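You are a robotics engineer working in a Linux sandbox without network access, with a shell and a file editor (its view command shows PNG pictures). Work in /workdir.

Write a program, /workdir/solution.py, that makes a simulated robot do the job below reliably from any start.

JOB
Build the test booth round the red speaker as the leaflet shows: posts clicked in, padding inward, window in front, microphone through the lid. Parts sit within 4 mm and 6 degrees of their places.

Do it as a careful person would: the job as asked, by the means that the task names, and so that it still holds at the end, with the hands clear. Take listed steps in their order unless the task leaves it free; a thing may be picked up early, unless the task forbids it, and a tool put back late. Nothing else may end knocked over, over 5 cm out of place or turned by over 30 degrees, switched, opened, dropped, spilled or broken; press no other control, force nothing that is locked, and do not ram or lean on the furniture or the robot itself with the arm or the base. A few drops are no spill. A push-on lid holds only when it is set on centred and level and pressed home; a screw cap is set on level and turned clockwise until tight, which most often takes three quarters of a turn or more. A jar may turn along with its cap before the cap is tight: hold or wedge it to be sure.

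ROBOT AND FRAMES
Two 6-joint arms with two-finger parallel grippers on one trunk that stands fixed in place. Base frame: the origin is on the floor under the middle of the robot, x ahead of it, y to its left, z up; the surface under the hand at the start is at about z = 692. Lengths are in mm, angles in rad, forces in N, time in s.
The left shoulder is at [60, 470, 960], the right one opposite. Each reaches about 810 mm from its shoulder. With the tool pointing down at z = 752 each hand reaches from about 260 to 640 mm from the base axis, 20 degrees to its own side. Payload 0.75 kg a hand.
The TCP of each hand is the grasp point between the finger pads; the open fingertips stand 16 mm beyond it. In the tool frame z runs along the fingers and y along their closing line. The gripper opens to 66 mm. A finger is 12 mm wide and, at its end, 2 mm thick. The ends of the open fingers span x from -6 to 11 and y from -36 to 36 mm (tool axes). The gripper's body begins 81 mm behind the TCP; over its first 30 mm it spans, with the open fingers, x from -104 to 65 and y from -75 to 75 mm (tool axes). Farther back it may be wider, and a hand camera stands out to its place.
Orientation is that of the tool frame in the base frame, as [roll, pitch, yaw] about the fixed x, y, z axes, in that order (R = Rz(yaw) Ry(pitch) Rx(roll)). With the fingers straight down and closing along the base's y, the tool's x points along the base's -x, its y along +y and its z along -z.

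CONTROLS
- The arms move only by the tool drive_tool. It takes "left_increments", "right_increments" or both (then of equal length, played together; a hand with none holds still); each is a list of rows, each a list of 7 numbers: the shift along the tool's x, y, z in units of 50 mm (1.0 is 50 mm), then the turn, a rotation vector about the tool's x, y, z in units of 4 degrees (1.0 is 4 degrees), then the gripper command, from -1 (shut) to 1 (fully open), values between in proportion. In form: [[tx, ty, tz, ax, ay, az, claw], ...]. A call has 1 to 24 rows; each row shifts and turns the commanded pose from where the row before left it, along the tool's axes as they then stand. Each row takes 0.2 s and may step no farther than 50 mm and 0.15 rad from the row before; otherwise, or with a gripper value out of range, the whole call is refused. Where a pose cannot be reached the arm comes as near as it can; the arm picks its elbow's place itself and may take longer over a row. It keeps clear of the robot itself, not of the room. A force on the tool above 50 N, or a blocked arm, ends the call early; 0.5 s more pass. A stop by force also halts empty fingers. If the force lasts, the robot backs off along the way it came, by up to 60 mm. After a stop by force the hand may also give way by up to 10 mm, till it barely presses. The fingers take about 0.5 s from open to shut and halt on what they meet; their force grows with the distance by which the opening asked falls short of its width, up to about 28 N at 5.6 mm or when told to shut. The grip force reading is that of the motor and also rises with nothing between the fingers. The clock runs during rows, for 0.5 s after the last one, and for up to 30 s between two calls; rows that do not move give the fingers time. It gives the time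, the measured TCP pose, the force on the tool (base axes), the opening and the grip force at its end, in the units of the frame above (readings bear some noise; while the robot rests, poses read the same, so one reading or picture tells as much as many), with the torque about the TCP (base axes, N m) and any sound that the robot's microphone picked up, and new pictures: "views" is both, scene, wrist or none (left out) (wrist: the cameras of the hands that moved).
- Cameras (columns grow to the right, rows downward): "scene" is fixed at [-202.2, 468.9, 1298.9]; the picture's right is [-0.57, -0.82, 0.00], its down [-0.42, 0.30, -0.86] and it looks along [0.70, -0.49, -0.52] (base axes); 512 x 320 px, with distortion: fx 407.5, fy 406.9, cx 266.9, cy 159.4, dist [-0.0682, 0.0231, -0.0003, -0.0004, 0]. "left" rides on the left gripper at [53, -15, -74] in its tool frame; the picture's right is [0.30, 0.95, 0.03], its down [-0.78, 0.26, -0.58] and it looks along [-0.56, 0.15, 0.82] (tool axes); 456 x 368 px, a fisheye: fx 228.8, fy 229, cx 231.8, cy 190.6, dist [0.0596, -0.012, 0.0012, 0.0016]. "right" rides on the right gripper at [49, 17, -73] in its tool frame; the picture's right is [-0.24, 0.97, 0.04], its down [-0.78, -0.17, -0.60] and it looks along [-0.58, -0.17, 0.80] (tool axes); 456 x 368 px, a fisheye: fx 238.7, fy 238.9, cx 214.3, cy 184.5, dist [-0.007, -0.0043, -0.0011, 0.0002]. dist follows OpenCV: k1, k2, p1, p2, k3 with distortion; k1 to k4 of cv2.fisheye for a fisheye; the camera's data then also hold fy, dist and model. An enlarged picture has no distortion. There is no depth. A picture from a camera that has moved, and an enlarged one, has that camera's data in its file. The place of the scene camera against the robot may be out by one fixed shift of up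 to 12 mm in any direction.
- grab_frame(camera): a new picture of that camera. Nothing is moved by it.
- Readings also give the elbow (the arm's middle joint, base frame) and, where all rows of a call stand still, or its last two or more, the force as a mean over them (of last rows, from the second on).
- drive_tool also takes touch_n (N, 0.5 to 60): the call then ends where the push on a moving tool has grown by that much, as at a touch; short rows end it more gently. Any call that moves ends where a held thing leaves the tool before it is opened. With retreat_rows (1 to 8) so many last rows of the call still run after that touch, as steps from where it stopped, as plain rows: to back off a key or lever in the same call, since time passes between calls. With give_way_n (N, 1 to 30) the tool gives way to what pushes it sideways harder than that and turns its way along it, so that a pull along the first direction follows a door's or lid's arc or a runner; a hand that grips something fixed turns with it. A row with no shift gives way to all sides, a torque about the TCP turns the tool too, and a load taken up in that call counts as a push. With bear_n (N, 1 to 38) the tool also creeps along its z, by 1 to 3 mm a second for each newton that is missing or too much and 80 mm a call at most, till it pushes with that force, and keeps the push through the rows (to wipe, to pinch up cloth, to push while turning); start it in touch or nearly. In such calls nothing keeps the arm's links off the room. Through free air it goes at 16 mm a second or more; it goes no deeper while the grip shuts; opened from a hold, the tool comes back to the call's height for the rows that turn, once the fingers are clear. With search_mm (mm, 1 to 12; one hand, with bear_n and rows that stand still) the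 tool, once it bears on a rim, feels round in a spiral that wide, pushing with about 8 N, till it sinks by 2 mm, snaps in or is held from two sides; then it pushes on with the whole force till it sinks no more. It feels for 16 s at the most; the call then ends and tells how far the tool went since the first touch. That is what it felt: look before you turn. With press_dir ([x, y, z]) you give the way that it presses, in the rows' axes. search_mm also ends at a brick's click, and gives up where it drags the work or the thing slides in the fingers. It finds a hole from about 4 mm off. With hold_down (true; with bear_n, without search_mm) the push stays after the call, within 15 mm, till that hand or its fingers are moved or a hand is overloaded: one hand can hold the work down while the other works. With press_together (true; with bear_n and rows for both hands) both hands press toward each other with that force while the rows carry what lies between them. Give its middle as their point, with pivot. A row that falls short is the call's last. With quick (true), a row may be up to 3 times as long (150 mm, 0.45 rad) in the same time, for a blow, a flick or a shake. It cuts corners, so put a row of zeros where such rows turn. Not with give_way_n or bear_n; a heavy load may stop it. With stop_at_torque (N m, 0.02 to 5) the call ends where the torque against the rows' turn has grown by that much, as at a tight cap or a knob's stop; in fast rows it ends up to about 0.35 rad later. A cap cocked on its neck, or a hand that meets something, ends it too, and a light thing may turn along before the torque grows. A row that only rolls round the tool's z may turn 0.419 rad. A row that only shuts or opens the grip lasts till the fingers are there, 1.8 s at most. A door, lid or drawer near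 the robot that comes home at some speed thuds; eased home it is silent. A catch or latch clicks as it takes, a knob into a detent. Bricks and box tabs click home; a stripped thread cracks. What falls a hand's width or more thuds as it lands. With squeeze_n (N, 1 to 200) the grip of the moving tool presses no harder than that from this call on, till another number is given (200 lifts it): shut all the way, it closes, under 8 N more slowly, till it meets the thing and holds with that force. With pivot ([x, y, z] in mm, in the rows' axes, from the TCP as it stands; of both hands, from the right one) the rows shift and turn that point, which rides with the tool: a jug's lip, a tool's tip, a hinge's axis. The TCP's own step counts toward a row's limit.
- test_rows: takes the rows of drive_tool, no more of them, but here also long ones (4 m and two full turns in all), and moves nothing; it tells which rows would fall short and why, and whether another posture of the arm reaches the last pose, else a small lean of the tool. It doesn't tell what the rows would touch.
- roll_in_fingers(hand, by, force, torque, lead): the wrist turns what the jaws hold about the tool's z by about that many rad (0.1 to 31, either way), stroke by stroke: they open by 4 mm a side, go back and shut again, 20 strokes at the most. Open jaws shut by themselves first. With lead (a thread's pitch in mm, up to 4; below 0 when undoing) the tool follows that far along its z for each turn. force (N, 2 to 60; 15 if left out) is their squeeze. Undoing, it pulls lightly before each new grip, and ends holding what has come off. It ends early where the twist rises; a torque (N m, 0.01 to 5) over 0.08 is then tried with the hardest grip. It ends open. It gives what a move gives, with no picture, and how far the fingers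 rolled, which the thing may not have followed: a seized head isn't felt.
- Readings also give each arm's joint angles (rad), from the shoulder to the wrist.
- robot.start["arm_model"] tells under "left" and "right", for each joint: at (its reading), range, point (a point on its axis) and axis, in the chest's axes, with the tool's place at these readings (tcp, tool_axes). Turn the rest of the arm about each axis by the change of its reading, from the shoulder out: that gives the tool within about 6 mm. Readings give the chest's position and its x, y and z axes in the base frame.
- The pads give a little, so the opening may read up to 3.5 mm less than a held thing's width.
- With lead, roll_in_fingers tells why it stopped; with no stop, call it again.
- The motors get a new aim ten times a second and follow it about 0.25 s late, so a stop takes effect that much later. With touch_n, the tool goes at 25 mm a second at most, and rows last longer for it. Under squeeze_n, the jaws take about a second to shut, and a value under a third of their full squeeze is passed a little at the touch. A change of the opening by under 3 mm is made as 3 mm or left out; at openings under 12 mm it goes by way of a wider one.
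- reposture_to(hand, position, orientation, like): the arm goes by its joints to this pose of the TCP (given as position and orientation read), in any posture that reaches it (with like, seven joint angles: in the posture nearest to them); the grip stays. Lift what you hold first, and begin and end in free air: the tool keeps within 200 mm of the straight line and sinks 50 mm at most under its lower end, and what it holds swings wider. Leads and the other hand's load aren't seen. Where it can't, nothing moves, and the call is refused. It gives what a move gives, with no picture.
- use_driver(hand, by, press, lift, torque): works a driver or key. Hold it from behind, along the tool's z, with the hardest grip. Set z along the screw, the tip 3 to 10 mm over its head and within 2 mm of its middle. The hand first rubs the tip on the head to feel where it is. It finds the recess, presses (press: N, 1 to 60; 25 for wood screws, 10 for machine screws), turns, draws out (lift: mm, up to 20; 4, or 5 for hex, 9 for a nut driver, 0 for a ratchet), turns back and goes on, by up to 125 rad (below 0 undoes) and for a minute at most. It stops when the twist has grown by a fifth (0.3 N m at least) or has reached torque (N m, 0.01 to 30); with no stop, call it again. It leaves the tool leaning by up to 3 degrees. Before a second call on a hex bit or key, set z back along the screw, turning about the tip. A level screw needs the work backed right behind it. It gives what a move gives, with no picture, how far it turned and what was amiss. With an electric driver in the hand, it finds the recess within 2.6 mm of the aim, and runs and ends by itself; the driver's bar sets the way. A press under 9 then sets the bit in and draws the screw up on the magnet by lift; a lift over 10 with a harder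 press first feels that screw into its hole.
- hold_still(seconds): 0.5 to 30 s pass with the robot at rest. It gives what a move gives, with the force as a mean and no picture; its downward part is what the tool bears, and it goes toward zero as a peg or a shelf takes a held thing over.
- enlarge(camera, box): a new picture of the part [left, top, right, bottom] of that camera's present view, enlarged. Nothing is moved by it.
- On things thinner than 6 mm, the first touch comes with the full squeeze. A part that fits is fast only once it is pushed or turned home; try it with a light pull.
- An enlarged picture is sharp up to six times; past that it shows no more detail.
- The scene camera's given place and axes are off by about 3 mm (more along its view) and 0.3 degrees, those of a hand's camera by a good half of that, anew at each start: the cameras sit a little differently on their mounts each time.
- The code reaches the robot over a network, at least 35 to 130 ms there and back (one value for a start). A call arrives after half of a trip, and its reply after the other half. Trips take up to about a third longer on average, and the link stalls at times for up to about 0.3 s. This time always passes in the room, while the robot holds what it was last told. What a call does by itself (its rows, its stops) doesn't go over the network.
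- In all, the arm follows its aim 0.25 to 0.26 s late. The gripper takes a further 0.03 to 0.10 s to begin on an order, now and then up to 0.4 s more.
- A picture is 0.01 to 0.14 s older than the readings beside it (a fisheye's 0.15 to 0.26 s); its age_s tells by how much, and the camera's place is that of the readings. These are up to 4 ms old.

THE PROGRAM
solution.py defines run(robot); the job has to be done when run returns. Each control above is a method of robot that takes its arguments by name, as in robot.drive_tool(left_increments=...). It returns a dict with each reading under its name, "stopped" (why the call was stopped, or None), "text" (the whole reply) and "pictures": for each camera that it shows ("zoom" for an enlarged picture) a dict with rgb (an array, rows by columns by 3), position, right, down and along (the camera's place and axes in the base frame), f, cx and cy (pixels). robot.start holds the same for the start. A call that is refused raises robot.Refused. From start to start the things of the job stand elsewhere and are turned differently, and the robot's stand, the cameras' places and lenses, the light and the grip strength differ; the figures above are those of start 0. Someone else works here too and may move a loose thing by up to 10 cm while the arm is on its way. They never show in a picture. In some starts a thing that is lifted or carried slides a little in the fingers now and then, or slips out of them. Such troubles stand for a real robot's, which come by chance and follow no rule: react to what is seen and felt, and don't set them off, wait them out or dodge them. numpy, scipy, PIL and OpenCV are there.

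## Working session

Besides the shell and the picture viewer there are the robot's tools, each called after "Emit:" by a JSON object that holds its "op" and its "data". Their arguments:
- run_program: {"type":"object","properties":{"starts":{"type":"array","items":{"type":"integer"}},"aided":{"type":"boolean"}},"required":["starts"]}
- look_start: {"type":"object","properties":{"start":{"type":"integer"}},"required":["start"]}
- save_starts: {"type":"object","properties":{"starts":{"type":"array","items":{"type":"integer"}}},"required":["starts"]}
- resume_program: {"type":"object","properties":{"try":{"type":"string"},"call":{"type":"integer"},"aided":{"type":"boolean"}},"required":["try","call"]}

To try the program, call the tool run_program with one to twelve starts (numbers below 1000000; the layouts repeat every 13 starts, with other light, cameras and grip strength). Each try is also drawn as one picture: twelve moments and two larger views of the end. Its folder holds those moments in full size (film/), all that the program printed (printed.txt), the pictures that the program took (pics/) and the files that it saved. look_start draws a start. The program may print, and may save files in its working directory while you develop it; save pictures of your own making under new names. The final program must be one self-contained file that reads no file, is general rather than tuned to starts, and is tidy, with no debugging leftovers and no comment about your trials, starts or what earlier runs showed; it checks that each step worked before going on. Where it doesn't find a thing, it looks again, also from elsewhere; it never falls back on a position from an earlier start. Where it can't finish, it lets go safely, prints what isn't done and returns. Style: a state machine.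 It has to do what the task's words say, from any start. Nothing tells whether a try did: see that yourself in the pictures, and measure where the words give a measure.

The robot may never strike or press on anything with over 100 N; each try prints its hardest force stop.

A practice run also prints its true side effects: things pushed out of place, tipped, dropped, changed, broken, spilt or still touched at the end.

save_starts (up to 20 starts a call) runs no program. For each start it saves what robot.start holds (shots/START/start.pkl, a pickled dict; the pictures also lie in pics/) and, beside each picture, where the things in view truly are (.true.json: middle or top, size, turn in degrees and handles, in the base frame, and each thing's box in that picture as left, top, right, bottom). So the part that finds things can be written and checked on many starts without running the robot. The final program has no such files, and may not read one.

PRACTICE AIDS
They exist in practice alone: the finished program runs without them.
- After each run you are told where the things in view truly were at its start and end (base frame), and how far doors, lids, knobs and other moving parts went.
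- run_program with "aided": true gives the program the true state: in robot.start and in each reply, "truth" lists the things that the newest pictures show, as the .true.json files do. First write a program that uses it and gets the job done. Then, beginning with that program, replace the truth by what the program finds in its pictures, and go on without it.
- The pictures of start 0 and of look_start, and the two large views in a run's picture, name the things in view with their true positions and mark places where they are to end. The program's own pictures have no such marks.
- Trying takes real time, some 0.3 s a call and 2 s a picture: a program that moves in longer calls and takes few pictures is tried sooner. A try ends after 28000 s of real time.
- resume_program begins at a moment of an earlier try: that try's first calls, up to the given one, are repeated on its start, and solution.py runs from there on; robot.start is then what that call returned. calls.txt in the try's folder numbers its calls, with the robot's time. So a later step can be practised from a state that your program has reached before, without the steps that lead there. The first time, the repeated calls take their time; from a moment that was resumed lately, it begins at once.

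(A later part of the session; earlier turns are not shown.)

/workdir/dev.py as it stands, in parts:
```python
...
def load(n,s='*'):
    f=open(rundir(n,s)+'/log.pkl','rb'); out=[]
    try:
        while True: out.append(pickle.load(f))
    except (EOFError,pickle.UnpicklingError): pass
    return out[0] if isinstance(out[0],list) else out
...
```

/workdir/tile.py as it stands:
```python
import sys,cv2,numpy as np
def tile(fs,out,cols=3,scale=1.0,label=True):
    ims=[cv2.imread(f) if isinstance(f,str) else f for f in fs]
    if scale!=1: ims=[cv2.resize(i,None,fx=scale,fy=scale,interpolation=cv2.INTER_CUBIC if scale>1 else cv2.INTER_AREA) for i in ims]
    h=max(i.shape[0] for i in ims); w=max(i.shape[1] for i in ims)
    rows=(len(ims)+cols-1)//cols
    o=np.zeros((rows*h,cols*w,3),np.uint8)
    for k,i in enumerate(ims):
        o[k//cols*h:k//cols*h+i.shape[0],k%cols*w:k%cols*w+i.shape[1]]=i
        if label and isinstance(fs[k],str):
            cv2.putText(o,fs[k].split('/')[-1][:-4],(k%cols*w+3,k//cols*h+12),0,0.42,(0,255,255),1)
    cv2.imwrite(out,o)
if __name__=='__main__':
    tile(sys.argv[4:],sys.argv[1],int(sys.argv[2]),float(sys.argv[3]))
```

```bash
cd /workdir && awk '/call 207 /{f=1} /call 394 /{f=0} f' runs/023_start83/dbg.txt | cut -c1-150 | tail -32; cat > /tmp/q.py <<'E'
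exec(open('/workdir/dev.py').read())
L=[x for x in load(23,83) if x[0]!='note']
for n in (228,235,236,237,241,247,248):
    a,k,r=L[n]; print(n,a,r['text'][:900].replace('\n',' | ')); print()
E
python3 /tmp/q.py
```

```text
REFUSED reposture_to 353 it found no way there; nothing moved
   down [ 0.2  0.4  4.   0.  -0.4 -0.1] [0.3 0.2 1. ]
   push [ 0.2  0.5  3.2 -0.  -0.5  0. ] [ 0.3 -1.8  0.9]
   push [ 0.2  0.5  3.1 -0.  -0.5  0. ] [0.4 0.2 2. ]
   press 6 [ 0.6  0.5  2.7  0.1 -0.4  0.1] [4.8 5.2 1.9] False
   press 14 [ 0.8  0.6  2.4 -0.2 -0.6 -0.2] [-0.5 -1.3  0.5] False
   press 22 [ 0.8  0.6  2.4 -0.2 -0.6 -0.2] [1.9 0.9 0.2] False
   press 30 [ 0.8  0.6  2.4 -0.2 -0.6 -0.2] [0.3 1.2 0.6] False
   press 38 [ 0.8  0.6  2.4 -0.2 -0.6 -0.2] [1.6 1.5 0.8] False
  fit 104 ok base 0.97/217 all 0.91 chi 0  [0.1 0.  0. ] [-0. -0.  0.] call 365
  fit 105 ok post 0.89/224 all 0.89 chi 3 HELD [-0.1 -0.6  0. ] [-0.5  0.1 -0. ] call 365
   seen [ 1.5  0.4  3.1 -0.3 -1.1 -0.4] [3.28 2.92 3.19 2.83]
  fit 106 ok base 0.98/219 all 0.93 chi 0  [ 0.   0.1 -0. ] [0. 0. 0.] call 369
  fit 107 ok post 0.84/248 all 0.84 chi 6 HELD [0.1 1.4 0. ] [0.9 0.  0. ] call 369
   seen [-1.2 -1.4 28.8 -0.   1.   0. ] [28.61 28.95 28.6  28.94]
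   peck (0, 0) 9.9 [-0.6  0.5 10.1  0.1  0.1  0.1] 13.4 [1.5 2.8 1.6]
   peck (0, 0) 6.4 [-0.1  0.6  5.7  0.2 -0.2 -0.1] 13.4 [ -7.2 -11.9   1.5]
  fit 108 ok base 0.98/226 all 0.91 chi 1  [-0. -0.  0.] [-0.  0. -0.] call 377
  fit 109 ok post 0.91/234 all 0.91 chi 1 HELD [-0.4 -0.1 -0. ] [0.4 0.2 0. ] call 377
   seen [ 0.3  0.1  5.6 -0.   0.2 -0. ] [5.54 5.61 5.52 5.59]
   down [-0.6 -0.2  1.  -0.   0.2  0.3] [-7.1 -6.5  2.8]
   press 6 [-0.7 -0.   0.9 -0.1  0.2  0.1] [-4.7 -9.4  4.2] False
   press 14 [-0.7 -0.   0.9 -0.1  0.2  0.1] [-7.2 -9.3  4.6] False
   press 22 [-0.7  0.1  0.9 -0.1  0.1 -0. ] [-6.9 -9.6  3.3] False
   press 30 [-0.7  0.2  0.9 -0.1  0.1 -0. ] [-7.6 -9.3  3.5] False
   press 38 [-0.7  0.2  0.9 -0.1  0.1 -0. ] [-7.2 -9.8  3.5] False
  fit 110 ok base 0.97/226 all 0.92 chi 1  [-0.  0.  0.] [-0.  0. -0.] call 387
  fit 111 ok post 0.89/229 all 0.89 chi 4 HELD [-0.  -1.2  0.1] [-0.9 -0.  -0. ] call 387
   seen [ 1.4  0.2  1.4 -0.2 -1.  -0.1] [1.58 1.26 1.53 1.21]
  fit 112 ok base 0.98/219 all 0.91 chi 2  [ 0.1  0.  -0. ] [ 0.  0. -0.] call 394
  fit 113 ok post 0.90/298 all 0.90 chi 3  [-0.   0.2 -0.3] [-0.1  0.   0.6] call 394
 final [0.33 0.57] [-0.2   0.01 -0.26] True
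228 drive_tool time: 351.5 | left_position: [344.6, -33.1, 898.3] | left_orientation: [-2.531, 0.885, -2.4] | left_force: [-1.9, 9.8, 2.0] | left_torque: [-0.12, -0.06, -0.08] | left_width: 65.9 | left_grasp_force: 0.1 | left_joint angles: [1.349, 0.756, 0.0, 1.283, -1.143, 1.161, 2.327] | left_elbow: [115.0, 227.3, 1137.0] | right_position: [569.3, -8.0, 923.9] | right_orientation: [-3.128, 1.061, -3.046] | right_force: [0.3, 2.1, 1.4] | right_torque: [-0.05, 0.11, -0.06] | right_width: 17.6 | right_grasp_force: 30.3 | right_joint angles: [0.929, 0.892, 0.0, 0.949, -1.119, 0.813, 1.454] | right_elbow: [222.0, -253.0, 1102.1] | left joints allow a turn about the tool's z of: [0.524, -0.698] | chest position: [-0.0, 0.0, 960.0] | chest axes: [[1.0, 0.0, 0.0], [0.0, 1.0, 0.0], [0.0, 0.0, 1.0]]

235 reposture_to time: 357.2 | left_position: [344.6, -33.1, 898.3] | left_orientation: [-2.531, 0.885, -2.4] | left_force: [-3.8, 10.1, 1.1] | left_torque: [-0.12, -0.04, -0.07] | left_width: 65.9 | left_grasp_force: 0.1 | left_joint angles: [1.349, 0.756, 0.0, 1.283, -1.143, 1.161, 2.327] | left_elbow: [115.0, 227.3, 1137.0] | right_position: [569.4, -7.9, 897.4] | right_orientation: [-3.12, 1.061, -3.03] | right_force: [0.2, 0.5, 1.7] | right_torque: [0.0, 0.06, -0.01] | right_width: 17.6 | right_grasp_force: 29.8 | right_joint angles: [0.927, 0.925, 0.0, 0.979, -1.175, 0.78, 1.524] | right_elbow: [225.0, -250.0, 1093.0] | chest position: [-0.0, 0.0, 960.0] | chest axes: [[1.0, 0.0, 0.0], [0.0, 1.0, 0.0], [0.0, 0.0, 1.0]]

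236 drive_tool time: 358.2 | left_position: [344.6, -33.1, 898.3] | left_orientation: [-2.531, 0.885, -2.4] | left_force: [-2.1, 10.2, 2.0] | left_torque: [-0.13, -0.02, -0.05] | left_width: 65.9 | left_grasp_force: 0.1 | left_joint angles: [1.349, 0.756, 0.0, 1.283, -1.143, 1.161, 2.327] | left_elbow: [115.0, 227.3, 1137.0] | right_position: [569.3, -7.6, 891.7] | right_orientation: [-3.142, 1.065, -3.051] | right_force: [0.3, 1.3, 2.3] | right_torque: [-0.09, 0.07, -0.07] | right_width: 17.6 | right_grasp_force: 29.9 | right_joint angles: [0.927, 0.934, 0.0, 0.984, -1.192, 0.773, 1.557] | right_elbow: [226.0, -248.9, 1091.2] | right joints allow a turn about the tool's z of: [1.396, -2.618] | chest position: [-0.0, 0.0, 960.0] | chest axes: [[1.0, 0.0, 0.0], [0.0, 1.0, 0.0], [0.0, 0.0, 1.0]]

237 drive_tool time: 359.3 | left_position: [344.6, -33.1, 898.3] | left_orientation: [-2.531, 0.885, -2.4] | left_force: [-1.0, 10.9, 1.6] | left_torque: [-0.16, -0.04, -0.07] | left_width: 65.9 | left_grasp_force: 0.0 | left_joint angles: [1.349, 0.756, 0.0, 1.283, -1.143, 1.161, 2.327] | left_elbow: [115.0, 227.3, 1137.0] | right_position: [570.3, -7.8, 887.5] | right_orientation: [-3.136, 1.065, -3.049] | right_force: [-7.1, -11.4, 1.9] | right_torque: [-0.03, 0.09, -0.01] | right_width: 17.6 | right_grasp_force: 30.0 | right_joint angles: [0.927, 0.944, 0.0, 0.979, -1.199, 0.773, 1.564] | right_elbow: [227.1, -247.9, 1087.8] | right joints allow a turn about the tool's z of: [1.396, -4.538] | chest position: [-0.0, 0.0, 960.0] | chest axes: [[1.0, 0.0, 0.0], [0.0, 1.0, 0.0], [0.0, 0.0, 1.0]]

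241 drive_tool time: 362.4 | left_position: [344.6, -33.2, 898.3] | left_orientation: [-2.531, 0.885, -2.4] | left_force: [-2.5, 10.7, 1.2] | left_torque: [-0.15, -0.02, -0.1] | left_width: 65.9 | left_grasp_force: 0.1 | left_joint angles: [1.349, 0.756, 0.0, 1.283, -1.143, 1.161, 2.327] | left_elbow: [115.0, 227.3, 1137.0] | right_position: [570.3, -7.7, 887.5] | right_orientation: [-3.138, 1.066, -3.051] | right_force: [-4.0, -4.5, 1.6] | right_torque: [-0.09, 0.23, 0.04] | right_width: 17.6 | right_grasp_force: 29.7 | right_joint angles: [0.927, 0.944, 0.0, 0.979, -1.201, 0.775, 1.566] | right_elbow: [227.1, -247.9, 1087.8] | right hand out of reach, approached as far as the arm can: row 1 (row 1: the arm would meet the other arm; short by 14.0 mm and 0.017 rad) | right joints allow a turn about the tool's z of: [1.396, -4.538] | chest position: [-0.0, 0.0, 960.0] | chest axes: [[1.0, 0.0, 0.0], [0.0, 1.0, 0.0], [0.0, 0.0, 1.0]]

247 drive_tool time: 368.3 | left_position: [344.6, -33.2, 898.3] | left_orientation: [-2.531, 0.885, -2.4] | left_force: [-1.9, 11.5, 1.9] | left_torque: [-0.11, -0.06, -0.07] | left_width: 65.9 | left_grasp_force: 0.1 | left_joint angles: [1.349, 0.756, 0.0, 1.283, -1.143, 1.161, 2.327] | left_elbow: [115.0, 227.3, 1137.0] | right_position: [570.5, -8.2, 886.5] | right_orientation: [-3.142, 1.056, -3.054] | right_force: [1.7, -1.1, 0.5] | right_torque: [0.11, -0.17, 0.02] | right_width: 17.6 | right_grasp_force: 30.2 | right_joint angles: [0.923, 0.944, 0.0, 0.976, -1.182, 0.773, 1.55] | right_elbow: [228.0, -247.7, 1088.1] | right hand out of reach, approached as far as the arm can: row 1 (row 1: the arm would meet the other arm; short by 9.0 mm and 0.017 rad) | right joints allow a turn about the tool's z of: [1.396, -0.698] | chest position: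 [-0.0, 0.0, 960.0] | chest axes: [[1.0, 0.0, 0.0], [0.0, 1.0, 0.0], [0.0, 0.0, 1.0]]

248 drive_tool time: 369.1 | left_position: [344.6, -33.2, 898.3] | left_orientation: [-2.531, 0.885, -2.4] | left_force: [-1.7, 11.2, 1.6] | left_torque: [-0.09, 0.0, -0.06] | left_width: 65.9 | left_grasp_force: 0.1 | left_joint angles: [1.349, 0.756, 0.0, 1.283, -1.143, 1.161, 2.327] | left_elbow: [115.0, 227.3, 1137.0] | right_position: [570.5, -8.2, 886.5] | right_orientation: [-3.141, 1.055, -3.054] | right_force: [1.1, -0.9, 0.7] | right_torque: [0.17, -0.15, 0.04] | right_width: 17.6 | right_grasp_force: 29.8 | right_joint angles: [0.923, 0.944, 0.0, 0.976, -1.182, 0.773, 1.55] | right_elbow: [228.0, -247.7, 1088.1] | right hand out of reach, approached as far as the arm can: row 1 (row 1: the arm would meet the other arm; short by 9.0 mm and 0.017 rad) | right joints allow a turn about the tool's z of: [1.396, -0.698] | chest position: [-0.0, 0.0, 960.0] | chest axes: [[1.0, 0.0, 0.0], [0.0, 1.0, 0.0], [0.0, 0.0, 1.0]]
```

```bash
cd /workdir && rm -f v/a.png && python3 tile.py v/a.png 4 0.9 runs/023_start77/f140_*.jpg runs/023_start77/f142_*.jpg runs/023_start77/f160_*.jpg runs/023_start77/f162_*.jpg; ls runs/023_start77/f140_* runs/023_start77/f142_* runs/023_start77/f160_* runs/023_start77/f162_*
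```

```text
runs/023_start77/f140_0.jpg
runs/023_start77/f140_1.jpg
runs/023_start77/f140_2.jpg
runs/023_start77/f142_0.jpg
runs/023_start77/f142_1.jpg
runs/023_start77/f160_0.jpg
runs/023_start77/f160_1.jpg
runs/023_start77/f160_2.jpg
runs/023_start77/f162_0.jpg
runs/023_start77/f162_1.jpg
```

View /workdir/v/a.png

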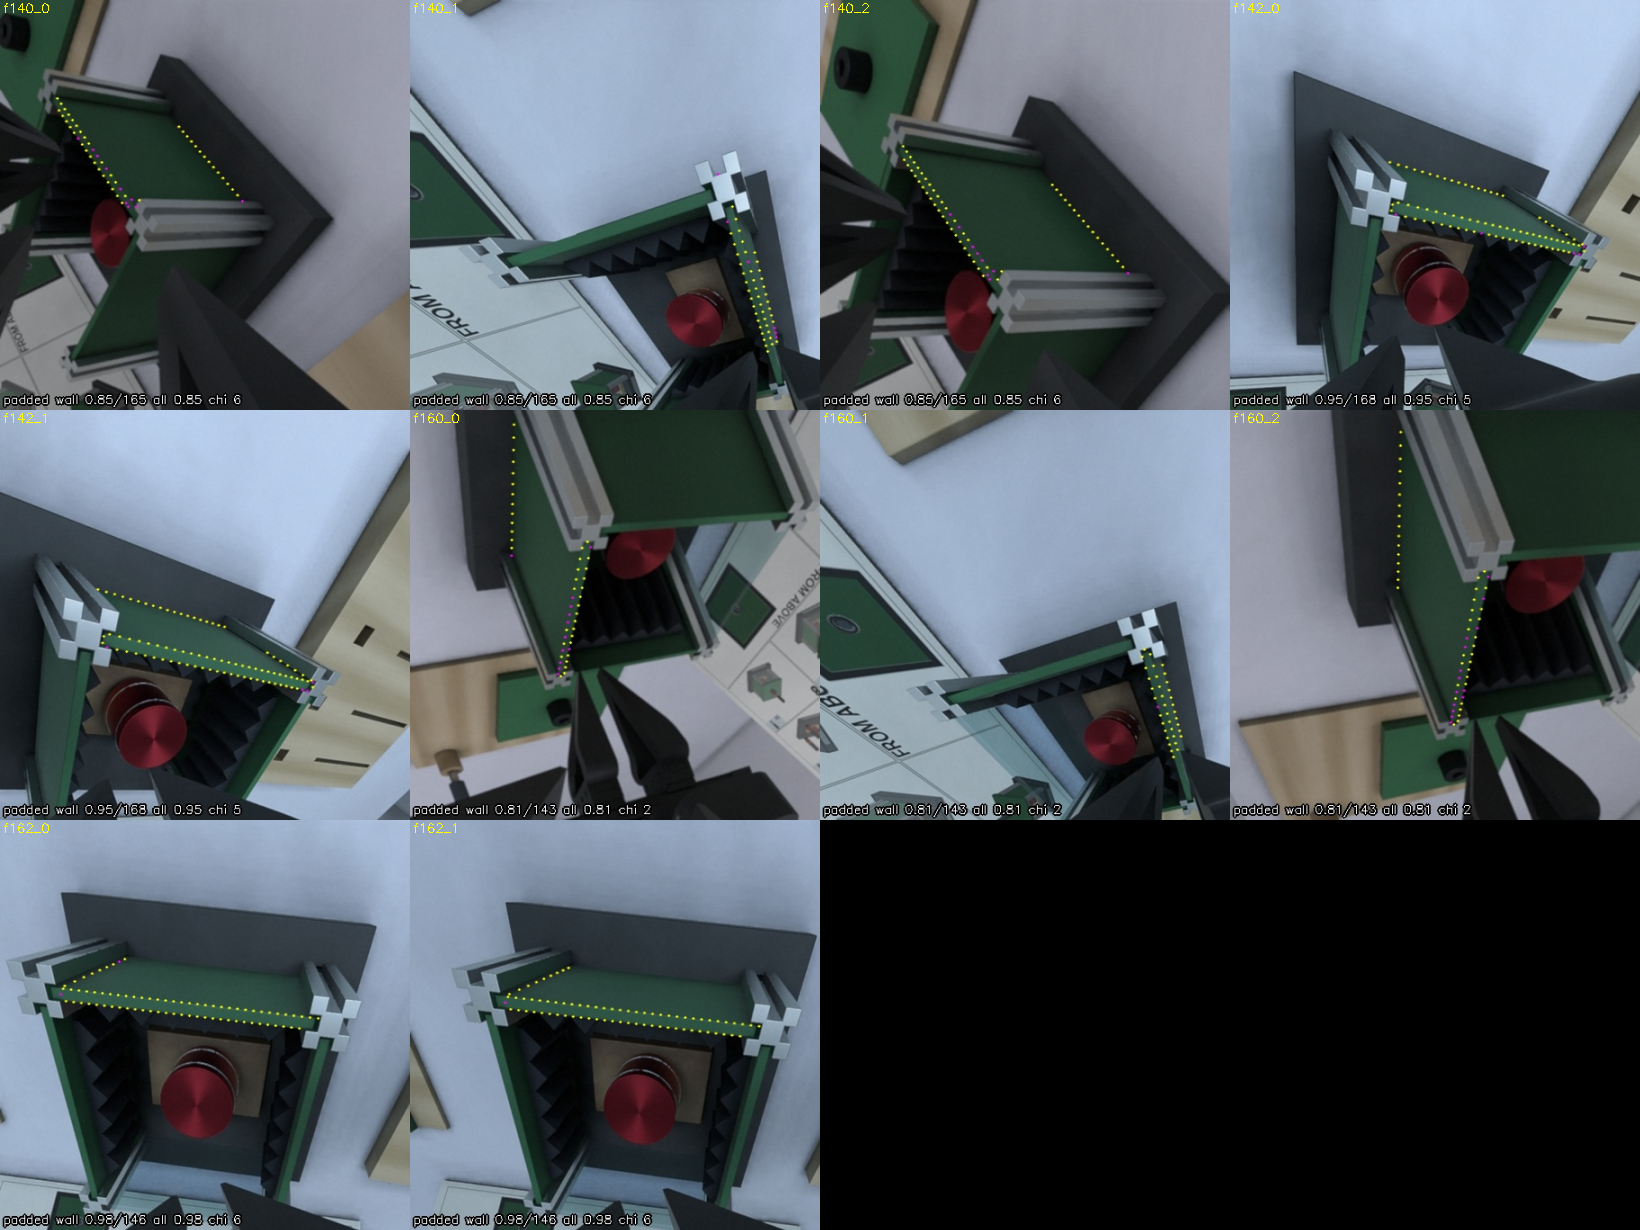

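```bash
cd /workdir && grep -n -E "heard|^==" runs/023_start83/dbg.txt | cut -c1-110; cat > /tmp/q.py <<'E'
import glob,re
for d in sorted(glob.glob('/workdir/runs/0[12]*')):
    try: t=open(d+'/dbg.txt').read()
    except: continue
    out=[]
    for seg in t.split('\n== ')[1:]:
        k=seg.split(' [')[0]
        h=re.findall(r'heard (\S+)',seg); h=[x for x in h if x!='None']
        pr=re.findall(r'press (\d+)',seg)
        if k=='post': out.append('P:%s@%s'%(','.join(h) or 'NONE',pr[-1] if pr else '-'))
        elif h: out.append(k[-4:]+':'+','.join(h))
    if out: print(d[14:],' '.join(out))
E
python3 /tmp/q.py
```

```text
71:== sample block [ 0.  0. -5.] call 95 2.6 R10@[0. 8.] [-7.72  2.71]
92:== speaker [0.  0.  9.8] call 136 0.1 R10@[ 0. 32.] [-7.73  3.53]
97:  call 154 heard None stopped stopped in row 1 (right hand): the held thing left the tool; the commanded po
101:== speaker [0.  0.  9.8] call 169 0.1 R10@[ 0. 32.] [-7.69  3.34]
117:== post [-66.1 -66.1   0.7] call 207 1.6 R60@[ 0. 72.] [-7.66  3.6 ]
250:== post [ 66.1 -66.1   0.7] call 394 0.5 L30@[ 0. 72.] [-7.75  3.19]
267:  call 430 heard snap stopped None
272:== post [66.1 66.1  0.7] call 438 6.5 L40@[ 0. 92.] R70@[ 0. 32.] [-7.72  3.12]
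296:  call 496 heard snap stopped None
301:== post [-66.1  66.1   0.7] call 504 1.1 R40@[ 0. 72.] [-7.65  2.89]
318:  call 541 heard snap stopped None
323:== shift base post right [-32. -19.] -5
340:== shift rack padded wall left [-26.   2.] 4
355:== padded wall [66.1 -0.   0. ] call 610 3.4 L50@[14. 89.] [-7.69  2.83]
382:== padded wall [-66.1   0.    0. ] call 660 5.2 L50@[42. 89.] R40@[ 0. 88.] [-7.65  2.45]
413:== padded wall [ 0.  66.1  0. ] call 725 4.6 L60@[42. 90.] R0@[-14.  84.] [-7.76  2.42]
444:== window [  0.  -66.1   0. ] call 794 5.2 L60@[-42.  78.] R30@[ 0. 76.] [-7.76  2.41]
475:== lid [ 0.   0.  96.3] call 864 0.1 R10@[ 0. 25.] [-7.68  2.26]
497:== microphone [ 0.   0.  86.6] call 911 0.3 R20@[ 0. 70.] [-7.72  1.91]
010_start9 P:NONE@-
011_start0 P:NONE@30 P:NONE@30 P:NONE@23 P:NONE@15
011_start9 P:NONE@15 P:NONE@-
017_start0 P:NONE@38 P:snap@22 P:snap@22 P:NONE@30
017_start4 P:snap@14 P:snap@6 P:snap@6 P:snap@6
019_start6 P:snap@22 P:snap@14 P:snap@14 P:snap@22
019_start9 P:snap@14 P:snap@6 P:snap@6 P:snap@6
020_start29 P:snap@30 P:snap@30 P:snap@22
022_start53 P:snap@22 P:snap@22 P:snap@30 P:snap@30
022_start54 P:snap@6 P:snap@6 P:snap@6 P:snap@6 P:NONE@- P:NONE@-
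022_start55 P:NONE@- P:snap@14 P:snap@14 P:snap@14 P:snap@6 P:thud@-
022_start57 P:NONE@- P:snap@30 P:snap@22 P:snap@22 P:snap@30
022_start58 P:NONE@- P:snap@14 P:snap@22 P:snap@22 P:snap@14
022_start59 P:snap@14 P:snap@14 P:snap@6 P:snap@14
022_start63 P:snap@22 P:snap@14 P:snap@22 P:snap@14
022_start64 P:snap@14 P:snap@14 P:snap@6 P:snap@14
023_start58 P:NONE@- P:snap@14 P:snap@22 P:snap@22 P:snap@22
023_start67 P:snap@30 P:snap@30 P:snap@30 P:snap@38
023_start68 P:NONE@- P:snap@30 P:snap@22 P:snap@22 P:snap@30
023_start69 P:snap@30 P:snap@22 P:snap@22 P:snap@30
023_start72 P:NONE@- P:snap@30 P:snap@38 P:snap@30 P:snap@22
023_start73 P:snap@14 P:snap@14 P:snap@30 P:snap@22
023_start75 P:snap@14 P:snap@14 P:snap@14 P:snap@14
023_start77 P:snap@22 P:snap@14 P:snap@14 P:snap@22
023_start78 P:snap@30 P:snap@30 P:snap@30 P:snap@30
023_start83 P:NONE@38 P:snap@22 P:snap@38 P:snap@22
```

```bash
cd /workdir && cat > /tmp/q2.py <<'E'
exec(open('/workdir/dev.py').read())
import collections,re
for d in sorted(glob.glob('/workdir/runs/02[1-3]*')):
    n=int(d[14:17]); s=d.split('start')[1]
    c=collections.Counter(); i=0; first={}
    for a,k,r in load(n,s):
        if a=='note': c['REF '+r[2][:40]]+=1; first.setdefault('REF '+r[2][:40],i); continue
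        for key,v in r.items():
            if 'out of reach' in key:
                w=key[:5]+' '+re.sub(r'rows? [\d, -]+|short by.*','',str(v))[:70]; c[w]+=1; first.setdefault(w,i)
        i+=1
    print(d[14:],[(k,v,first[k]) for k,v in c.items()])
print(r.keys())
E
python3 /tmp/q2.py
```

```text
021_start39 []
021_start40 []
021_start41 []
021_start42 []
021_start43 []
021_start44 []
021_start45 []
021_start46 []
021_start47 []
021_start49 []
021_start50 []
021_start51 []
022_start53 []
022_start54 []
022_start55 []
022_start57 []
022_start58 []
022_start59 []
022_start63 []
022_start64 []
023_start58 []
023_start67 [('REF it found no way there; nothing moved', 1, 632)]
023_start68 []
023_start69 []
023_start72 []
023_start73 []
023_start75 []
023_start77 []
023_start78 []
023_start83 [('REF it found no way there; nothing moved', 13, 236), ('right (: the arm would meet the other arm; ', 22, 241)]
dict_keys(['stopped', 'text', 'time', 'left_position', 'left_orientation', 'left_force', 'left_torque', 'left_width', 'left_grasp_force', 'left_joint angles', 'left_elbow', 'right_position', 'right_orientation', 'right_force', 'right_torque', 'right_width', 'right_grasp_force', 'right_joint angles', 'right_elbow', "right joints allow a turn about the tool's z of", 'chest position', 'chest axes', 'pictures'])
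```

```bash
cd /workdir && for s in 67 72 78; do echo "--- $s"; awk '/^== post/{f=1} /^== (shift|padded)/{f=0} f' runs/023_start$s/dbg.txt | grep -E "^==|press" | cut -c1-120; done; echo; awk '/^== post/{f=1} /^== (shift|padded)/{f=0} f' runs/017_start0/dbg.txt | grep -E "^==|press|heard" | cut -c1-120 | head -30; ls runs/023_start83 | grep -v -E "^[fsj][0-9]"
```

```text
--- 67
== post [-66.1 -66.1   0.7] call 190 1.6 L50@[ 0. 92.] [-7.73 -7.01]
   press 6 [ 0.2 -0.8  0.8 -0.  -0.2 -0.1] [-8.5  9.8  9.3] False
   press 14 [ 0.4 -1.6  0.7 -0.2 -0.2 -0.1] [ 1.6 -2.2 16. ] False
   press 22 [ 0.6 -1.7  0.4 -0.2 -0.3  0. ] [-2.7  3.4 24.3] False
   press 30 [ 0.1 -0.8 -0.3 -0.1 -0.2 -0.1] [ 0.6  0.  28.3] True
== post [66.1 66.1  0.7] call 236 0.7 L30@[ 0. 72.] [-7.81 -5.9 ]
   press 6 [ 0.5 -0.3  0.5 -0.3  0.1 -0.1] [-8.6  6.1  7.7] False
   press 14 [ 0.7 -0.1  0.2  0.  -0.1 -0.5] [-7.7  5.8 16. ] False
   press 22 [ 0.7 -0.3  0.2 -0.1 -0.3 -0.3] [ 0.8 -1.  24.7] False
   press 30 [ 0.6 -0.4 -0.7 -0.1 -0.3 -0.3] [ 1.  -1.  30.3] True
== post [ 66.1 -66.1   0.7] call 281 1.9 R50@[ 0. 92.] [-7.82 -5.9 ]
   press 6 [ 0.4  0.4  0.8  0.4  0.1 -0.2] [7.4 1.1 9.1] False
   press 14 [ 0.4  0.4  0.7  0.4  0.1 -0.1] [ 1.5 -0.2 15.3] False
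   press 22 [0.4 0.4 0.6 0.4 0.1 0. ] [ 0.   0.2 22.5] False
   press 30 [ 0.1 -0.2 -0.4  0.2  0.1  0.1] [11.   2.8 31.1] True
== post [-66.1  66.1   0.7] call 326 0.1 L10@[ 0. 72.] [-7.84 -5.81]
   press 6 [-0.2  0.1  1.  -0.1  0.   0.1] [ 3.3 -3.7  9.9] False
   press 14 [-0.1 -0.3  0.8 -0.2  0.   0. ] [ 4.4 -4.6 17.5] False
   press 22 [-0.3  0.1  0.8 -0.1  0.  -0.1] [-7.7  7.8 22.9] False
   press 30 [-0.2  0.1  0.6 -0.1 -0.1 -0.1] [ 2.7 -4.4 29.7] False
   press 38 [ 0.2  0.4 -0.7  0.2 -0.1 -0.2] [-12.2  13.8  36. ] True
--- 72
== post [ 66.1 -66.1   0.7] call 208 4.1 L40@[ 0. 92.] [0.46 5.86]
== post [-66.1 -66.1   0.7] call 267 1.4 R40@[ 0. 92.] [0.55 5.32]
   press 6 [-2.2 -0.6  0.8 -0.1  0.4  0. ] [ 4.2  5.2 10.4] False
   press 14 [-2.2 -0.4  0.6 -0.2  0.5 -0. ] [ 5.9  5.7 16.4] False
   press 22 [-0.2  0.1  0.2 -0.2  0.1 -0.3] [-8.8 -8.7 21. ] False
   press 30 [-0.9 -0.7 -0.9 -0.3  0.4 -0.2] [-2.9 -3.4 28.8] True
== post [-66.1  66.1   0.7] call 311 0.4 R30@[ 0. 72.] [0.66 4.89]
   press 6 [-0.2 -0.2  0.8 -0.2  0.1 -0.2] [-0.5  0.2  7.7] False
   press 14 [-0.3 -0.1  0.6 -0.2  0.2 -0.2] [ 2.3  1.3 16.4] False
   press 22 [-0.2  0.3  0.1 -0.1  0.1 -0.3] [-8.1 -4.  22.1] False
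   press 30 [-0.1  0.4 -0.  -0.1  0.1 -0.3] [ 2.   1.1 30.9] False
   press 38 [-0.1 -0.2 -1.2 -0.2  0.1 -0.2] [-5.8 -3.6 36.8] True
== post [66.1 66.1  0.7] call 357 0.1 R10@[ 0. 72.] [0.62 4.79]
   press 6 [ 0.  -0.7  0.8  0.1  0.2  0. ] [-4.6 -2.8  7.7] False
   press 14 [-0.1 -0.7  0.5  0.1  0.2  0. ] [ 2.5  0.9 18.1] False
   press 22 [-0.1 -0.7  0.4  0.1  0.2  0. ] [ 3.9  1.4 24.2] False
   press 30 [-0.1 -0.2 -0.6 -0.   0.2  0.1] [-2.7 -2.7 30.4] True
== post [ 66.1 -66.1   0.7] call 401 1.2 L50@[ 0. 72.] [0.63 4.76]
   press 6 [-0.6  0.8  0.8  0.1 -0.1  0.2] [-3.7  3.3  9.6] False
   press 14 [-0.7  0.2  0.7  0.1  0.1 -0.1] [-3.1  2.9 14.5] False
   press 22 [-0.9  0.2 -0.8  0.2  0.   0. ] [ 4.9 -3.8 25.5] True
--- 78
== post [66.1 66.1  0.7] call 219 0.4 L20@[ 0. 72.] [-10.93  -6.28]
   press 6 [-0.8  1.3  1.   0.2  0.1 -0.1] [ 3.3 -4.8  9.4] False
   press 14 [-0.8  1.3  0.8  0.3  0.1  0.2] [ 3.5 -5.9 15.1] False
   press 22 [-1.   1.2  0.6  0.3  0.1  0.2] [ 5.9 -9.8 24.9] False
   press 30 [-0.4 -0.1 -0.5  0.1 -0.1  0.1] [-5.8 10.3 28.2] True
== post [-66.1 -66.1   0.7] call 281 0.1 L10@[ 0. 72.] [-11.03  -5.81]
   press 6 [-0.4 -0.1  0.5  0.   0.1 -0.3] [-2.2  3.3  8.5] False
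   press 14 [-0.5  0.1  0.2  0.1  0.  -0.1] [ 2.  -1.1 15.8] False
   press 22 [-0.6  0.2  0.   0.2  0.   0. ] [-3.   3.  23.5] False
   press 30 [-0.7  0.2 -1.1  0.2  0.  -0.1] [-0.1  0.  29.7] True
== post [ 66.1 -66.1   0.7] call 354 0.0 L0@[ 0. 72.] [-10.97  -5.82]
   press 6 [-0.   0.2  0.5  0.1 -0.  -0.1] [ 2.8 -3.4 11.3] False
   press 14 [-0.1 -0.1  0.3  0.1 -0.  -0.1] [-1.9  2.6 16.8] False
   press 22 [-0.2 -0.4  0.  -0.  -0.   0. ] [-2.2  5.3 22.9] False
   press 30 [-0.6 -0.2 -3.  -0.  -0.   0. ] [ 2.1 -2.5 27.9] True
== post [-66.1  66.1   0.7] call 401 0.7 R30@[ 0. 72.] [-10.91  -5.87]
   press 6 [-0.4 -0.1  1.  -0.1  0.2  0.1] [1.7 1.4 9.3] False
   press 14 [-0.5 -0.   0.8 -0.   0.2  0.1] [-3.3 -2.1 17.8] False
   press 22 [-0.6  0.1  0.8 -0.   0.2  0.1] [-1.  -1.2 23.4] False
   press 30 [-0.5  0.9 -0.4  0.2  0.2  0.2] [ 6.7  4.2 32.9] True

== post [66.1 66.1  0. ] call 131 0.4 L20@[ 0. 72.] [-10.78  -2.96]
   press 6 [-2.   6.8 10.2  1.5  0.5  0.1] [-1.4  2.  13.7] 
   press 14 [-2.   5.1  9.7  1.1  0.8 -0.2] [ 0.1 -2.  23.3] 
   press 22 [-2.5 -2.1  8.  -0.6  1.2 -0.7] [ 0.4 -0.7 30.4] 
   press 30 [ -0.9 -45.8 -52.1  -8.6  -0.1  -0.9] [-2.7  5.4 14.5] 
   press 38 [ -1.3 -46.3 -52.2  -9.    0.2  -1.1] [-2.5  3.8 20.5] 
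== post [-66.1 -66.1   0. ] call 188 0.1 L10@[ 0. 72.] [-10.87  -3.68]
   press 6 [-0.9  0.8 -0.3  0.1  0.1 -0. ] [ 3.2 -3.7 11.3] 
   press 14 [-0.8  0.1 -0.5 -0.1  0.4 -0.4] [ 3.  -3.3 17.2] 
  call 227 heard snap stopped None
   press 22 [-0.8 -0.1 -1.5 -0.2  0.6 -0.5] [  8.1 -10.2  22.3] snap
== post [ 66.1 -66.1   0. ] call 239 0.0 L0@[ 0. 72.] [-10.83  -3.78]
   press 6 [ 0.3  0.8 -0.3  0.1 -0.1 -0. ] [ 2.  -2.7 10. ] 
   press 14 [ 0.4  0.8 -0.6  0.2 -0.1 -0. ] [ 3.3 -5.7 17.6] 
  call 272 heard snap stopped None
   press 22 [-0.2  0.1 -1.8  0.  -0.2  0.4] [-3.   2.7 22.6] snap
== post [-66.1  66.1   0. ] call 286 0.7 R30@[ 0. 72.] [-10.82  -3.83]
   press 6 [-1.1  0.6  1.8  1.   0.8  1.1] [-3.6 -2.1 11.7] 
   press 14 [-2.3  4.3  1.   3.   2.3  3.1] [-6.4 -0.4 21.3] 
   press 22 [ -2.2  15.6 -11.5   6.5   3.4   4.7] [ 5.8  9.9 20.4] 
   press 30 [ -3.7  24.8 -20.7   9.5   4.7   6.7] [ 3.6  9.  21.6] 
  call 321 heard None stopped stopped in row 4 (right hand): the held thing left the tool; the commanded pose is now the
    arm.press(goal(-1, nudge), (force - 5, force - 2.5, force))
  File "solution.py", line 989, in press
calls.txt
dbg.txt
film
film.png
log.pkl
pics
printed.txt
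solution.py
```

```bash
cd /workdir && grep -h -E "SETBACK|thud" runs/019*/dbg.txt runs/02[0-2]*/dbg.txt | cut -c1-100 | sed 's/ [0-9]*$//' | sort | uniq -c | sort -rn | head -30; grep -B1 "SETBACK the base" runs/023*/dbg.txt | cut -c1-170; cat > /tmp/q.py <<'E'
exec(open('/workdir/dev.py').read())
for s,a,b in ((75,683,693),(83,145,155)):
    L=[x for x in load(23,s) if x[0]!='note']
    for n in range(a,b):
        c,k,r=L[n]
        if 'right_position' in r: print(s,n,c,r['time'],r['right_position'],r['right_width'],r['right_grasp_force'],r.get('heard'),r['stopped'])
E
python3 /tmp/q.py; cat src/f_chain.py | head -50
```

```text
     60 SETBACK the leaflet is nowhere to be seen
     37 SETBACK the base is nowhere to be seen
     11 SETBACK the window does not show in the hand
      7 SETBACK there is no way to bring the post to its place
      6 SETBACK the padded wall does not go in
      5 SETBACK the sample block is not in its place
      4 SETBACK the microphone does not go in
      3 SETBACK the right arm was stopped: stopped in row 4 (right hand): the force on the tool passed its l
      3 SETBACK the microphone is not in its place
      3 SETBACK the left arm was stopped: stopped in row 4 (left hand): the force on the tool passed its lim
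      3 SETBACK the fingers missed the padded wall
      3 SETBACK the base is not where it was
      3 SETBACK it does not show which pane is the window
      2 SETBACK the right arm was stopped: stopped (right hand): the arm was blocked; the commanded pose is
      2 SETBACK the post is not in its place
      2 SETBACK the padded wall is not in its place
      2 SETBACK the padded wall does not show in the hand
      1 SETBACK the speaker is not in its place
      1 SETBACK the right arm was stopped: stopped in row 6 (right hand): the force on the tool passed its l
      1 SETBACK the right arm was stopped: stopped in row 3 (right hand): the force on the tool passed its l
      1 SETBACK the right arm does not reach
      1 SETBACK the post slipped
      1 SETBACK the microphone does not show in its place
      1 SETBACK the left arm was stopped: stopped in row 9 (left hand): the held thing left the tool; the co
      1 SETBACK the left arm was stopped: stopped (left hand): the arm was blocked; the commanded pose is no
      1   call 740 heard thud stopped stopped in row 9 (left hand): the held thing left the tool; the comman
runs/023_start58/dbg.txt-  fit 165 FAILED base 0.40/20 all 0.90 chi 6  [-0.2 -0.3 -0. ] [ 0.   0.  -0.3] call 701
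runs/023_start58/dbg.txt:SETBACK the base is not where it was 701
--
runs/023_start83/dbg.txt-  fit 209 FAILED base 0.25/4 all 0.92 chi 2  [ 0.2 -0.3  0. ] [-0. -0. -0.] call 934
runs/023_start83/dbg.txt:SETBACK the base is not where it was 934
75 684 reposture_to 907.6 [504.9, -354.3, 847.1] 54.7 0.0 None None
75 685 reposture_to 908.4 [503.0, -353.5, 838.2] 54.7 0.1 None None
75 686 reposture_to 909.2 [501.6, -352.1, 829.8] 54.7 0.1 None None
75 687 drive_tool 910.4 [501.7, -352.3, 829.6] 32.9 23.8 None None
75 688 reposture_to 911.4 [499.5, -353.3, 835.4] 32.9 24.0 None None
75 689 reposture_to 912.2 [500.8, -352.7, 849.1] 34.5 0.1 None None
75 690 reposture_to 912.9 [502.7, -352.3, 852.6] 0.0 16.9 None stopped (right hand): the held thing left the tool; the commanded pose is now the measured one
75 691 drive_tool 913.9 [502.8, -352.3, 852.4] 0.0 17.6 None None
75 692 reposture_to 914.7 [502.8, -352.3, 852.4] 0.0 17.3 None None
83 145 reposture_to 242.6 [400.0, -258.0, 836.3] 65.5 0.0 None None
83 146 reposture_to 243.4 [398.7, -259.6, 826.8] 65.5 0.0 None None
83 147 reposture_to 244.2 [401.0, -259.3, 820.4] 65.5 0.1 None None
83 148 reposture_to 245.0 [400.9, -259.5, 820.8] 65.5 0.1 None None
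83 149 reposture_to 245.8 [401.3, -258.4, 821.0] 65.5 0.1 None None
83 150 drive_tool 247.0 [401.4, -258.3, 821.0] 45.2 29.7 None None
83 151 reposture_to 247.8 [399.5, -259.8, 828.6] 45.2 29.5 None None
83 152 reposture_to 248.7 [399.4, -260.3, 839.1] 45.2 30.2 None None
83 153 reposture_to 249.5 [400.9, -259.3, 852.4] 37.1 0.1 None None
83 154 drive_tool 250.4 [401.1, -259.1, 853.9] 0.0 23.6 None stopped in row 1 (right hand): the held thing left the tool; the commanded pose is now the measured one

# ---------------------------------------------------------------- the arm's chain of joints

def about_y(angle):
    c, s = math.cos(angle), math.sin(angle)
    return np.array([[c, 0, s], [0, 1, 0], [-s, 0, c]])


def about_z(angle):
    c, s = math.cos(angle), math.sin(angle)
    return np.array([[c, -s, 0], [s, c, 0], [0, 0, 1]])


class Chain:
    """Waist, shoulder, elbow and a three-joint wrist, with the same signs for both arms."""

    MOVING = [0, 1, 3, 4, 5, 6]

    def __init__(self, model, chest):
        point, axis = apply(chest, model["point"]), np.array(model["axis"]) @ chest[:3, :3].T
        tcp = apply(chest, model["tcp"])
        self.shoulder = point[1]
        upper, fore = point[3] - point[1], point[5] - point[3]
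        self.upper, self.fore, self.hand = norm(upper), norm(fore), norm(tcp - point[5])
        self.signs = np.sign([axis[0, 2], 1, 1, axis[4] @ fore, 1, axis[6] @ (tcp - point[5])])
        at = self.joints(model["at"])
        self.crook = math.atan2(upper @ about_z(at[0])[:, 0], upper[2]) - at[1]
        self.low, self.high = np.sort(np.array(model["range"])[self.MOVING] * self.signs[:, None], axis=1).T

    def joints(self, reading):
        return np.array(reading)[self.MOVING] * self.signs

    def links(self, q):
        """Tool pose, and a point on each joint's axis with that axis."""
        waist = about_z(q[0])
        elbow = self.shoulder + waist @ about_y(q[1] + self.crook)[:, 2] * self.upper
        forearm = waist @ about_y(q[1] + q[2])
        wrist = elbow + forearm[:, 2] * self.fore
        rolled = forearm @ about_z(q[3])
        axes = rolled @ about_y(q[4]) @ about_z(q[5])
        return (pose(wrist + axes[:, 2] * self.hand, axes),
                np.array([self.shoulder, self.shoulder, elbow, wrist, wrist, wrist]),
                np.array([Z, waist[:, 1], waist[:, 1], forearm[:, 2], rolled[:, 1], axes[:, 2]]))

    def tool(self, q):
        return self.links(q)[0]

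    def rates(self, q):
        """For each joint, the tool's shift and turn per rad."""
        tool, points, axes = self.links(q)
```

```bash
cd /workdir && awk '/call 149 /{f=1} /call 281 /{f=0} f' runs/023_start78/dbg.txt | cut -c1-140 | grep -v -E "down|push|press|base"; awk '/call 794 /{f=1} /call 864 /{f=0} f' runs/023_start83/dbg.txt | cut -c1-140 | grep -v -E "down|push|press|base"
```

```text
== speaker [0.  0.  9.8] call 149 0.1 R10@[ 0. 32.] [-10.94  -7.01]
  fit 54 ok speaker 0.61/147 all 0.76 chi 3  [-0.2 -0.   0. ] [-0.1  0.1  0.1] call 154
  fit 55 ok speaker 0.64/152 all 0.77 chi 3  [ 0.1 -0.1 -0.2] [-0.1  0.   0.1] call 157
   grasp [-0.43 -0.12 -0.09]
  fit 56 ok speaker 0.70/126 all 0.70 chi 7 HELD [ 0.8 -2.2 -0.9] [-1.6 -0.4 -0. ] call 166
 then 0.0 R10@[ 0. 32.]
  fit 58 ok speaker 0.59/174 all 0.59 chi 3 HELD [-1.1  1.8  1. ] [0.7 0.8 0. ] call 172
   seen [ 4.5  0.8 29.1  0.7 -1.   0.1] [29.14 29.71 28.4  28.97]
   peck (0, 0) -1 [-1.  -1.8  1.3 -0.4  0.1 -0.2] 0.0 [0.7 0.2 4.1]
  fit 60 ok speaker 0.55/93 all 0.55 chi 2 HELD [ 0.4 -0.1 -7.5] [0.3 0.5 0. ] call 180
   seen [-1.8 -2.2 -6.2 -0.1 -0.2 -0.2] [-6.35 -6.16 -6.31 -6.12]
  fit 62 FAILED speaker 0.46/148 all 0.46 chi 3 HELD [-0.6 -0.2  7.5] [-1.  -0.4 -0. ] call 184
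SETBACK the speaker does not show in the hand 184
  fit 63 ok speaker 0.59/221 all 0.59 chi 5 HELD [-0.2  0.   7.4] [-0.3 -0.1 -0. ] call 195
 then 0.0 R10@[ 0. 32.]
  fit 65 ok speaker 0.60/141 all 0.60 chi 5 HELD [ 0.1 -0.1  0.1] [-0.3 -0.4 -0. ] call 203
   seen [ 1.9  1.8 27.9 -0.1  0.2 -0. ] [27.96 27.8  28.07 27.9 ]
   peck (0, 0) -1 [-1.3  0.2  0.7 -0.1  0.2 -0.4] 0.0 [ 1.4 -0.5  3.5]
  fit 67 ok speaker 0.64/69 all 0.64 chi 0 HELD [-0.4  0.6 -6.8] [0.8 0.8 0. ] call 211
   seen [-1.   0.8 -6.1  0.5 -0.7 -0.2] [-6.08 -5.62 -6.57 -6.11]
  fit 69 ok speaker 0.64/183 all 0.64 chi 1  [ 0.1 -0.4  0.5] [-0.1  0.4 -0. ] call 219
 final [1.7  0.38] [-1.38  0.87  0.47] True
== post [66.1 66.1  0.7] call 219 0.4 L20@[ 0. 72.] [-10.93  -6.28]
  fit 70 ok post 0.90/208 all 0.89 chi 5  [ 0.  -0.   0.2] [-0.  -0.  -0.1] call 225
  fit 71 ok post 0.87/219 all 0.89 chi 3  [0.1 0.  0.1] [ 0.  0. -0.] call 228
   grasp [ 0.52 -0.69 -0.26]
  fit 72 ok post 0.83/127 all 0.83 chi 2 HELD [ 0.7 -0.5  0.3] [-0.6 -0.2 -0.2] call 238
 then 0.3 L20@[ 0. 72.]
  fit 74 ok post 0.95/249 all 0.95 chi 7 HELD [ -0.9   1.  -12.6] [ 0.7 -0.4  0. ] call 244
   seen [ 1.6  0.1 29.5 -0.2 -0.8 -0.1] [29.32 29.57 29.4  29.65]
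   peck (0, 0) 8.7 [-1.5  1.8 12.1  0.4  0.3  0.3] 12.2 [ 0.9 -1.   2.4]
   peck (0, 0) 5.2 [-1.8  2.8 11.5  0.7  0.4 -0. ] 12.2 [-0.7  0.7  6.7]
  fit 76 ok post 0.93/256 all 0.93 chi 2 HELD [0.2 0.2 0. ] [ 0.1 -0.1  0.1] call 255
   seen [-1.3  2.8 11.9  0.7  0.2 -0. ] [12.04 11.97 11.84 11.76]
  fit 78 ok post 0.90/256 all 0.90 chi 0 HELD [-0.  0.  0.] [0.  0.  0.1] call 259
   seen [ 0.6 -2.1 19.4 -0.2 -0.2  0.1] [19.3  19.35 19.36 19.42]
   peck (0, 0) 8.7 [-1.1  1.1 11.6  0.1  0.2  0. ] 12.2 [-0.3  2.3  5.4]
   peck (0, 0) 5.2 [-0.6  1.4  7.4  0.4  0.1  0.2] 12.2 [ 0.  -0.2  1.5]
  fit 80 ok post 0.92/241 all 0.92 chi 5 HELD [1.2 0.1 0.1] [ 0.  -0.7  0. ] call 267
   seen [-0.3  0.4  7.5 -0.3 -0.1  0.2] [7.42 7.45 7.52 7.54]
  call 272 heard snap stopped None
  fit 82 ok post 0.94/302 all 0.94 chi 2  [ 0.2  0.1 -0.2] [ 0.1 -0.1  0.2] call 281
 final [0.32 0.25] [ 0.15 -0.23 -0.17] True
== window [  0.  -66.1   0. ] call 794 5.2 L60@[-42.  78.] R30@[ 0. 76.] [-7.76  2.41]
  fit 183 ok window 0.83/107 all 0.89 chi 0  [ 0.7 -0.   0. ] [-0. -0. -0.] call 801
  fit 184 ok window 0.88/112 all 0.91 chi 1  [ 0.1 -0.  -0. ] [0.  0.  0.1] call 805
   grasp [ 0.02 -0.09  0.46]
  fit 185 ok window 0.87/87 all 0.87 chi 1 HELD [ -1.3   0.5 -11.6] [0.2 0.8 0. ] call 813
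 then 4.4 L60@[-42.  78.] R30@[ 0. 76.]
  fit 186 ok window 0.96/108 all 0.96 chi 1 HELD [ -0.2   0.1 -11.7] [ 0.2 -0.7  0. ] call 817
  fit 187 ok window 0.91/120 all 0.91 chi 0 HELD [-0.2  0.   0.1] [-0.   0.1 -0. ] call 822
   grasp [-0.13  0.36  0.67]
  fit 188 ok window 0.84/75 all 0.84 chi 0 HELD [-0.5  0.1 -0.1] [ 0.   0.1 -0.1] call 830
 then 0.4 R30@[ 0. 76.]
  fit 190 ok window 0.81/209 all 0.81 chi 9 HELD [-0.4 -0.2 -4.9] [-0.3  0.2 -0. ] call 838
   seen [  1.5  -0.8 127.4   0.2  -0.5  -0.2] [127.81 127.79 126.91 126.9 ]
   peck (0, 0) 100.6 [ -1.    0.1 100.7  -0.    0.2   0.1] 104.1 [6.  9.4 0.7]
   peck (0, 0) 97.1 [-1.2  0.2 97.3 -0.   0.2 -0.1] 104.1 [3.9 5.4 2.7]
  fit 192 ok window 0.72/208 all 0.72 chi 1 HELD [ 0.1 -0.   0. ] [-0.  0.  0.] call 846
   seen [-1.1  0.5 97.3  0.1  0.2 -0.2] [97.07 97.06 97.47 97.47]
  fit 194 ok window 0.83/161 all 0.83 chi 1  [-0.2 -0.5  0.2] [-0.5 -0.2  0.3] call 864
 final [0.43 0.7 ] [-0.34 -0.11  0.24] True
```

```bash
cd /workdir; grep -B12 -A12 "heard thud" runs/022_start55/dbg.txt | cut -c1-140; rm -f v/a.png && python3 tile.py v/a.png 4 0.9 runs/023_start78/f055_0.jpg runs/023_start78/f056_0.jpg runs/023_start78/f060_2.jpg runs/023_start78/f062_2.jpg runs/023_start78/f063_0.jpg runs/023_start78/f063_1.jpg runs/023_start78/f067_2.jpg runs/023_start78/f069_2.jpg
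```

```text
  seek 158 found seek base 0.81/75 all 0.81 chi 3 [463. 147. 738.] 20 0.8s call 704
  fit 159 FAILED base 0.12/345 all 0.12 chi 10 [  6.1 -13.3  -0.2] [-0.  0.  2.] call 706
  seek 160 FAILED seek base none [463. 147. 738.] 20 0.5s call 708
SETBACK the base is nowhere to be seen 708
  fit 161 FAILED rack 0.12/107 all 0.17 chi 2 [-0.8  1.6  0.1] [-0.   0.  -3.3] call 715
  seek 162 FAILED seek rack 0.30/91 all 0.27 chi 5 [466. 249. 717.] 16 1.4s call 721
  fit 163 FAILED rack 0.09/109 all 0.16 chi 3 [ 7.   2.6 -0. ] [-0.   0.  -0.5] call 723
  seek 164 FAILED seek rack 0.35/43 all 0.21 chi 2 [466. 249. 717.] 16 1.2s call 726
  fit 165 FAILED rack 0.05/56 all 0.17 chi 3 [5.  2.7 0.2] [ 0.  -0.  -0.7] call 728
  seek 166 FAILED seek rack 0.39/49 all 0.50 chi 4 [466. 249. 717.] 16 1.3s call 733
  fit 167 FAILED rack 0.26/110 all 0.28 chi 6 [7.3 5.2 0.2] [-0.  -0.   2.3] call 736
  seek 168 FAILED seek rack 0.42/106 all 0.34 chi 1 [466. 249. 717.] 16 1.3s call 739
  call 740 heard thud stopped stopped in row 9 (left hand): the held thing left the tool; the commanded pose is now the measured one
SETBACK the left arm was stopped: stopped in row 9 (left hand): the held thing left the tool; the commanded pose is now the measured one 740
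```

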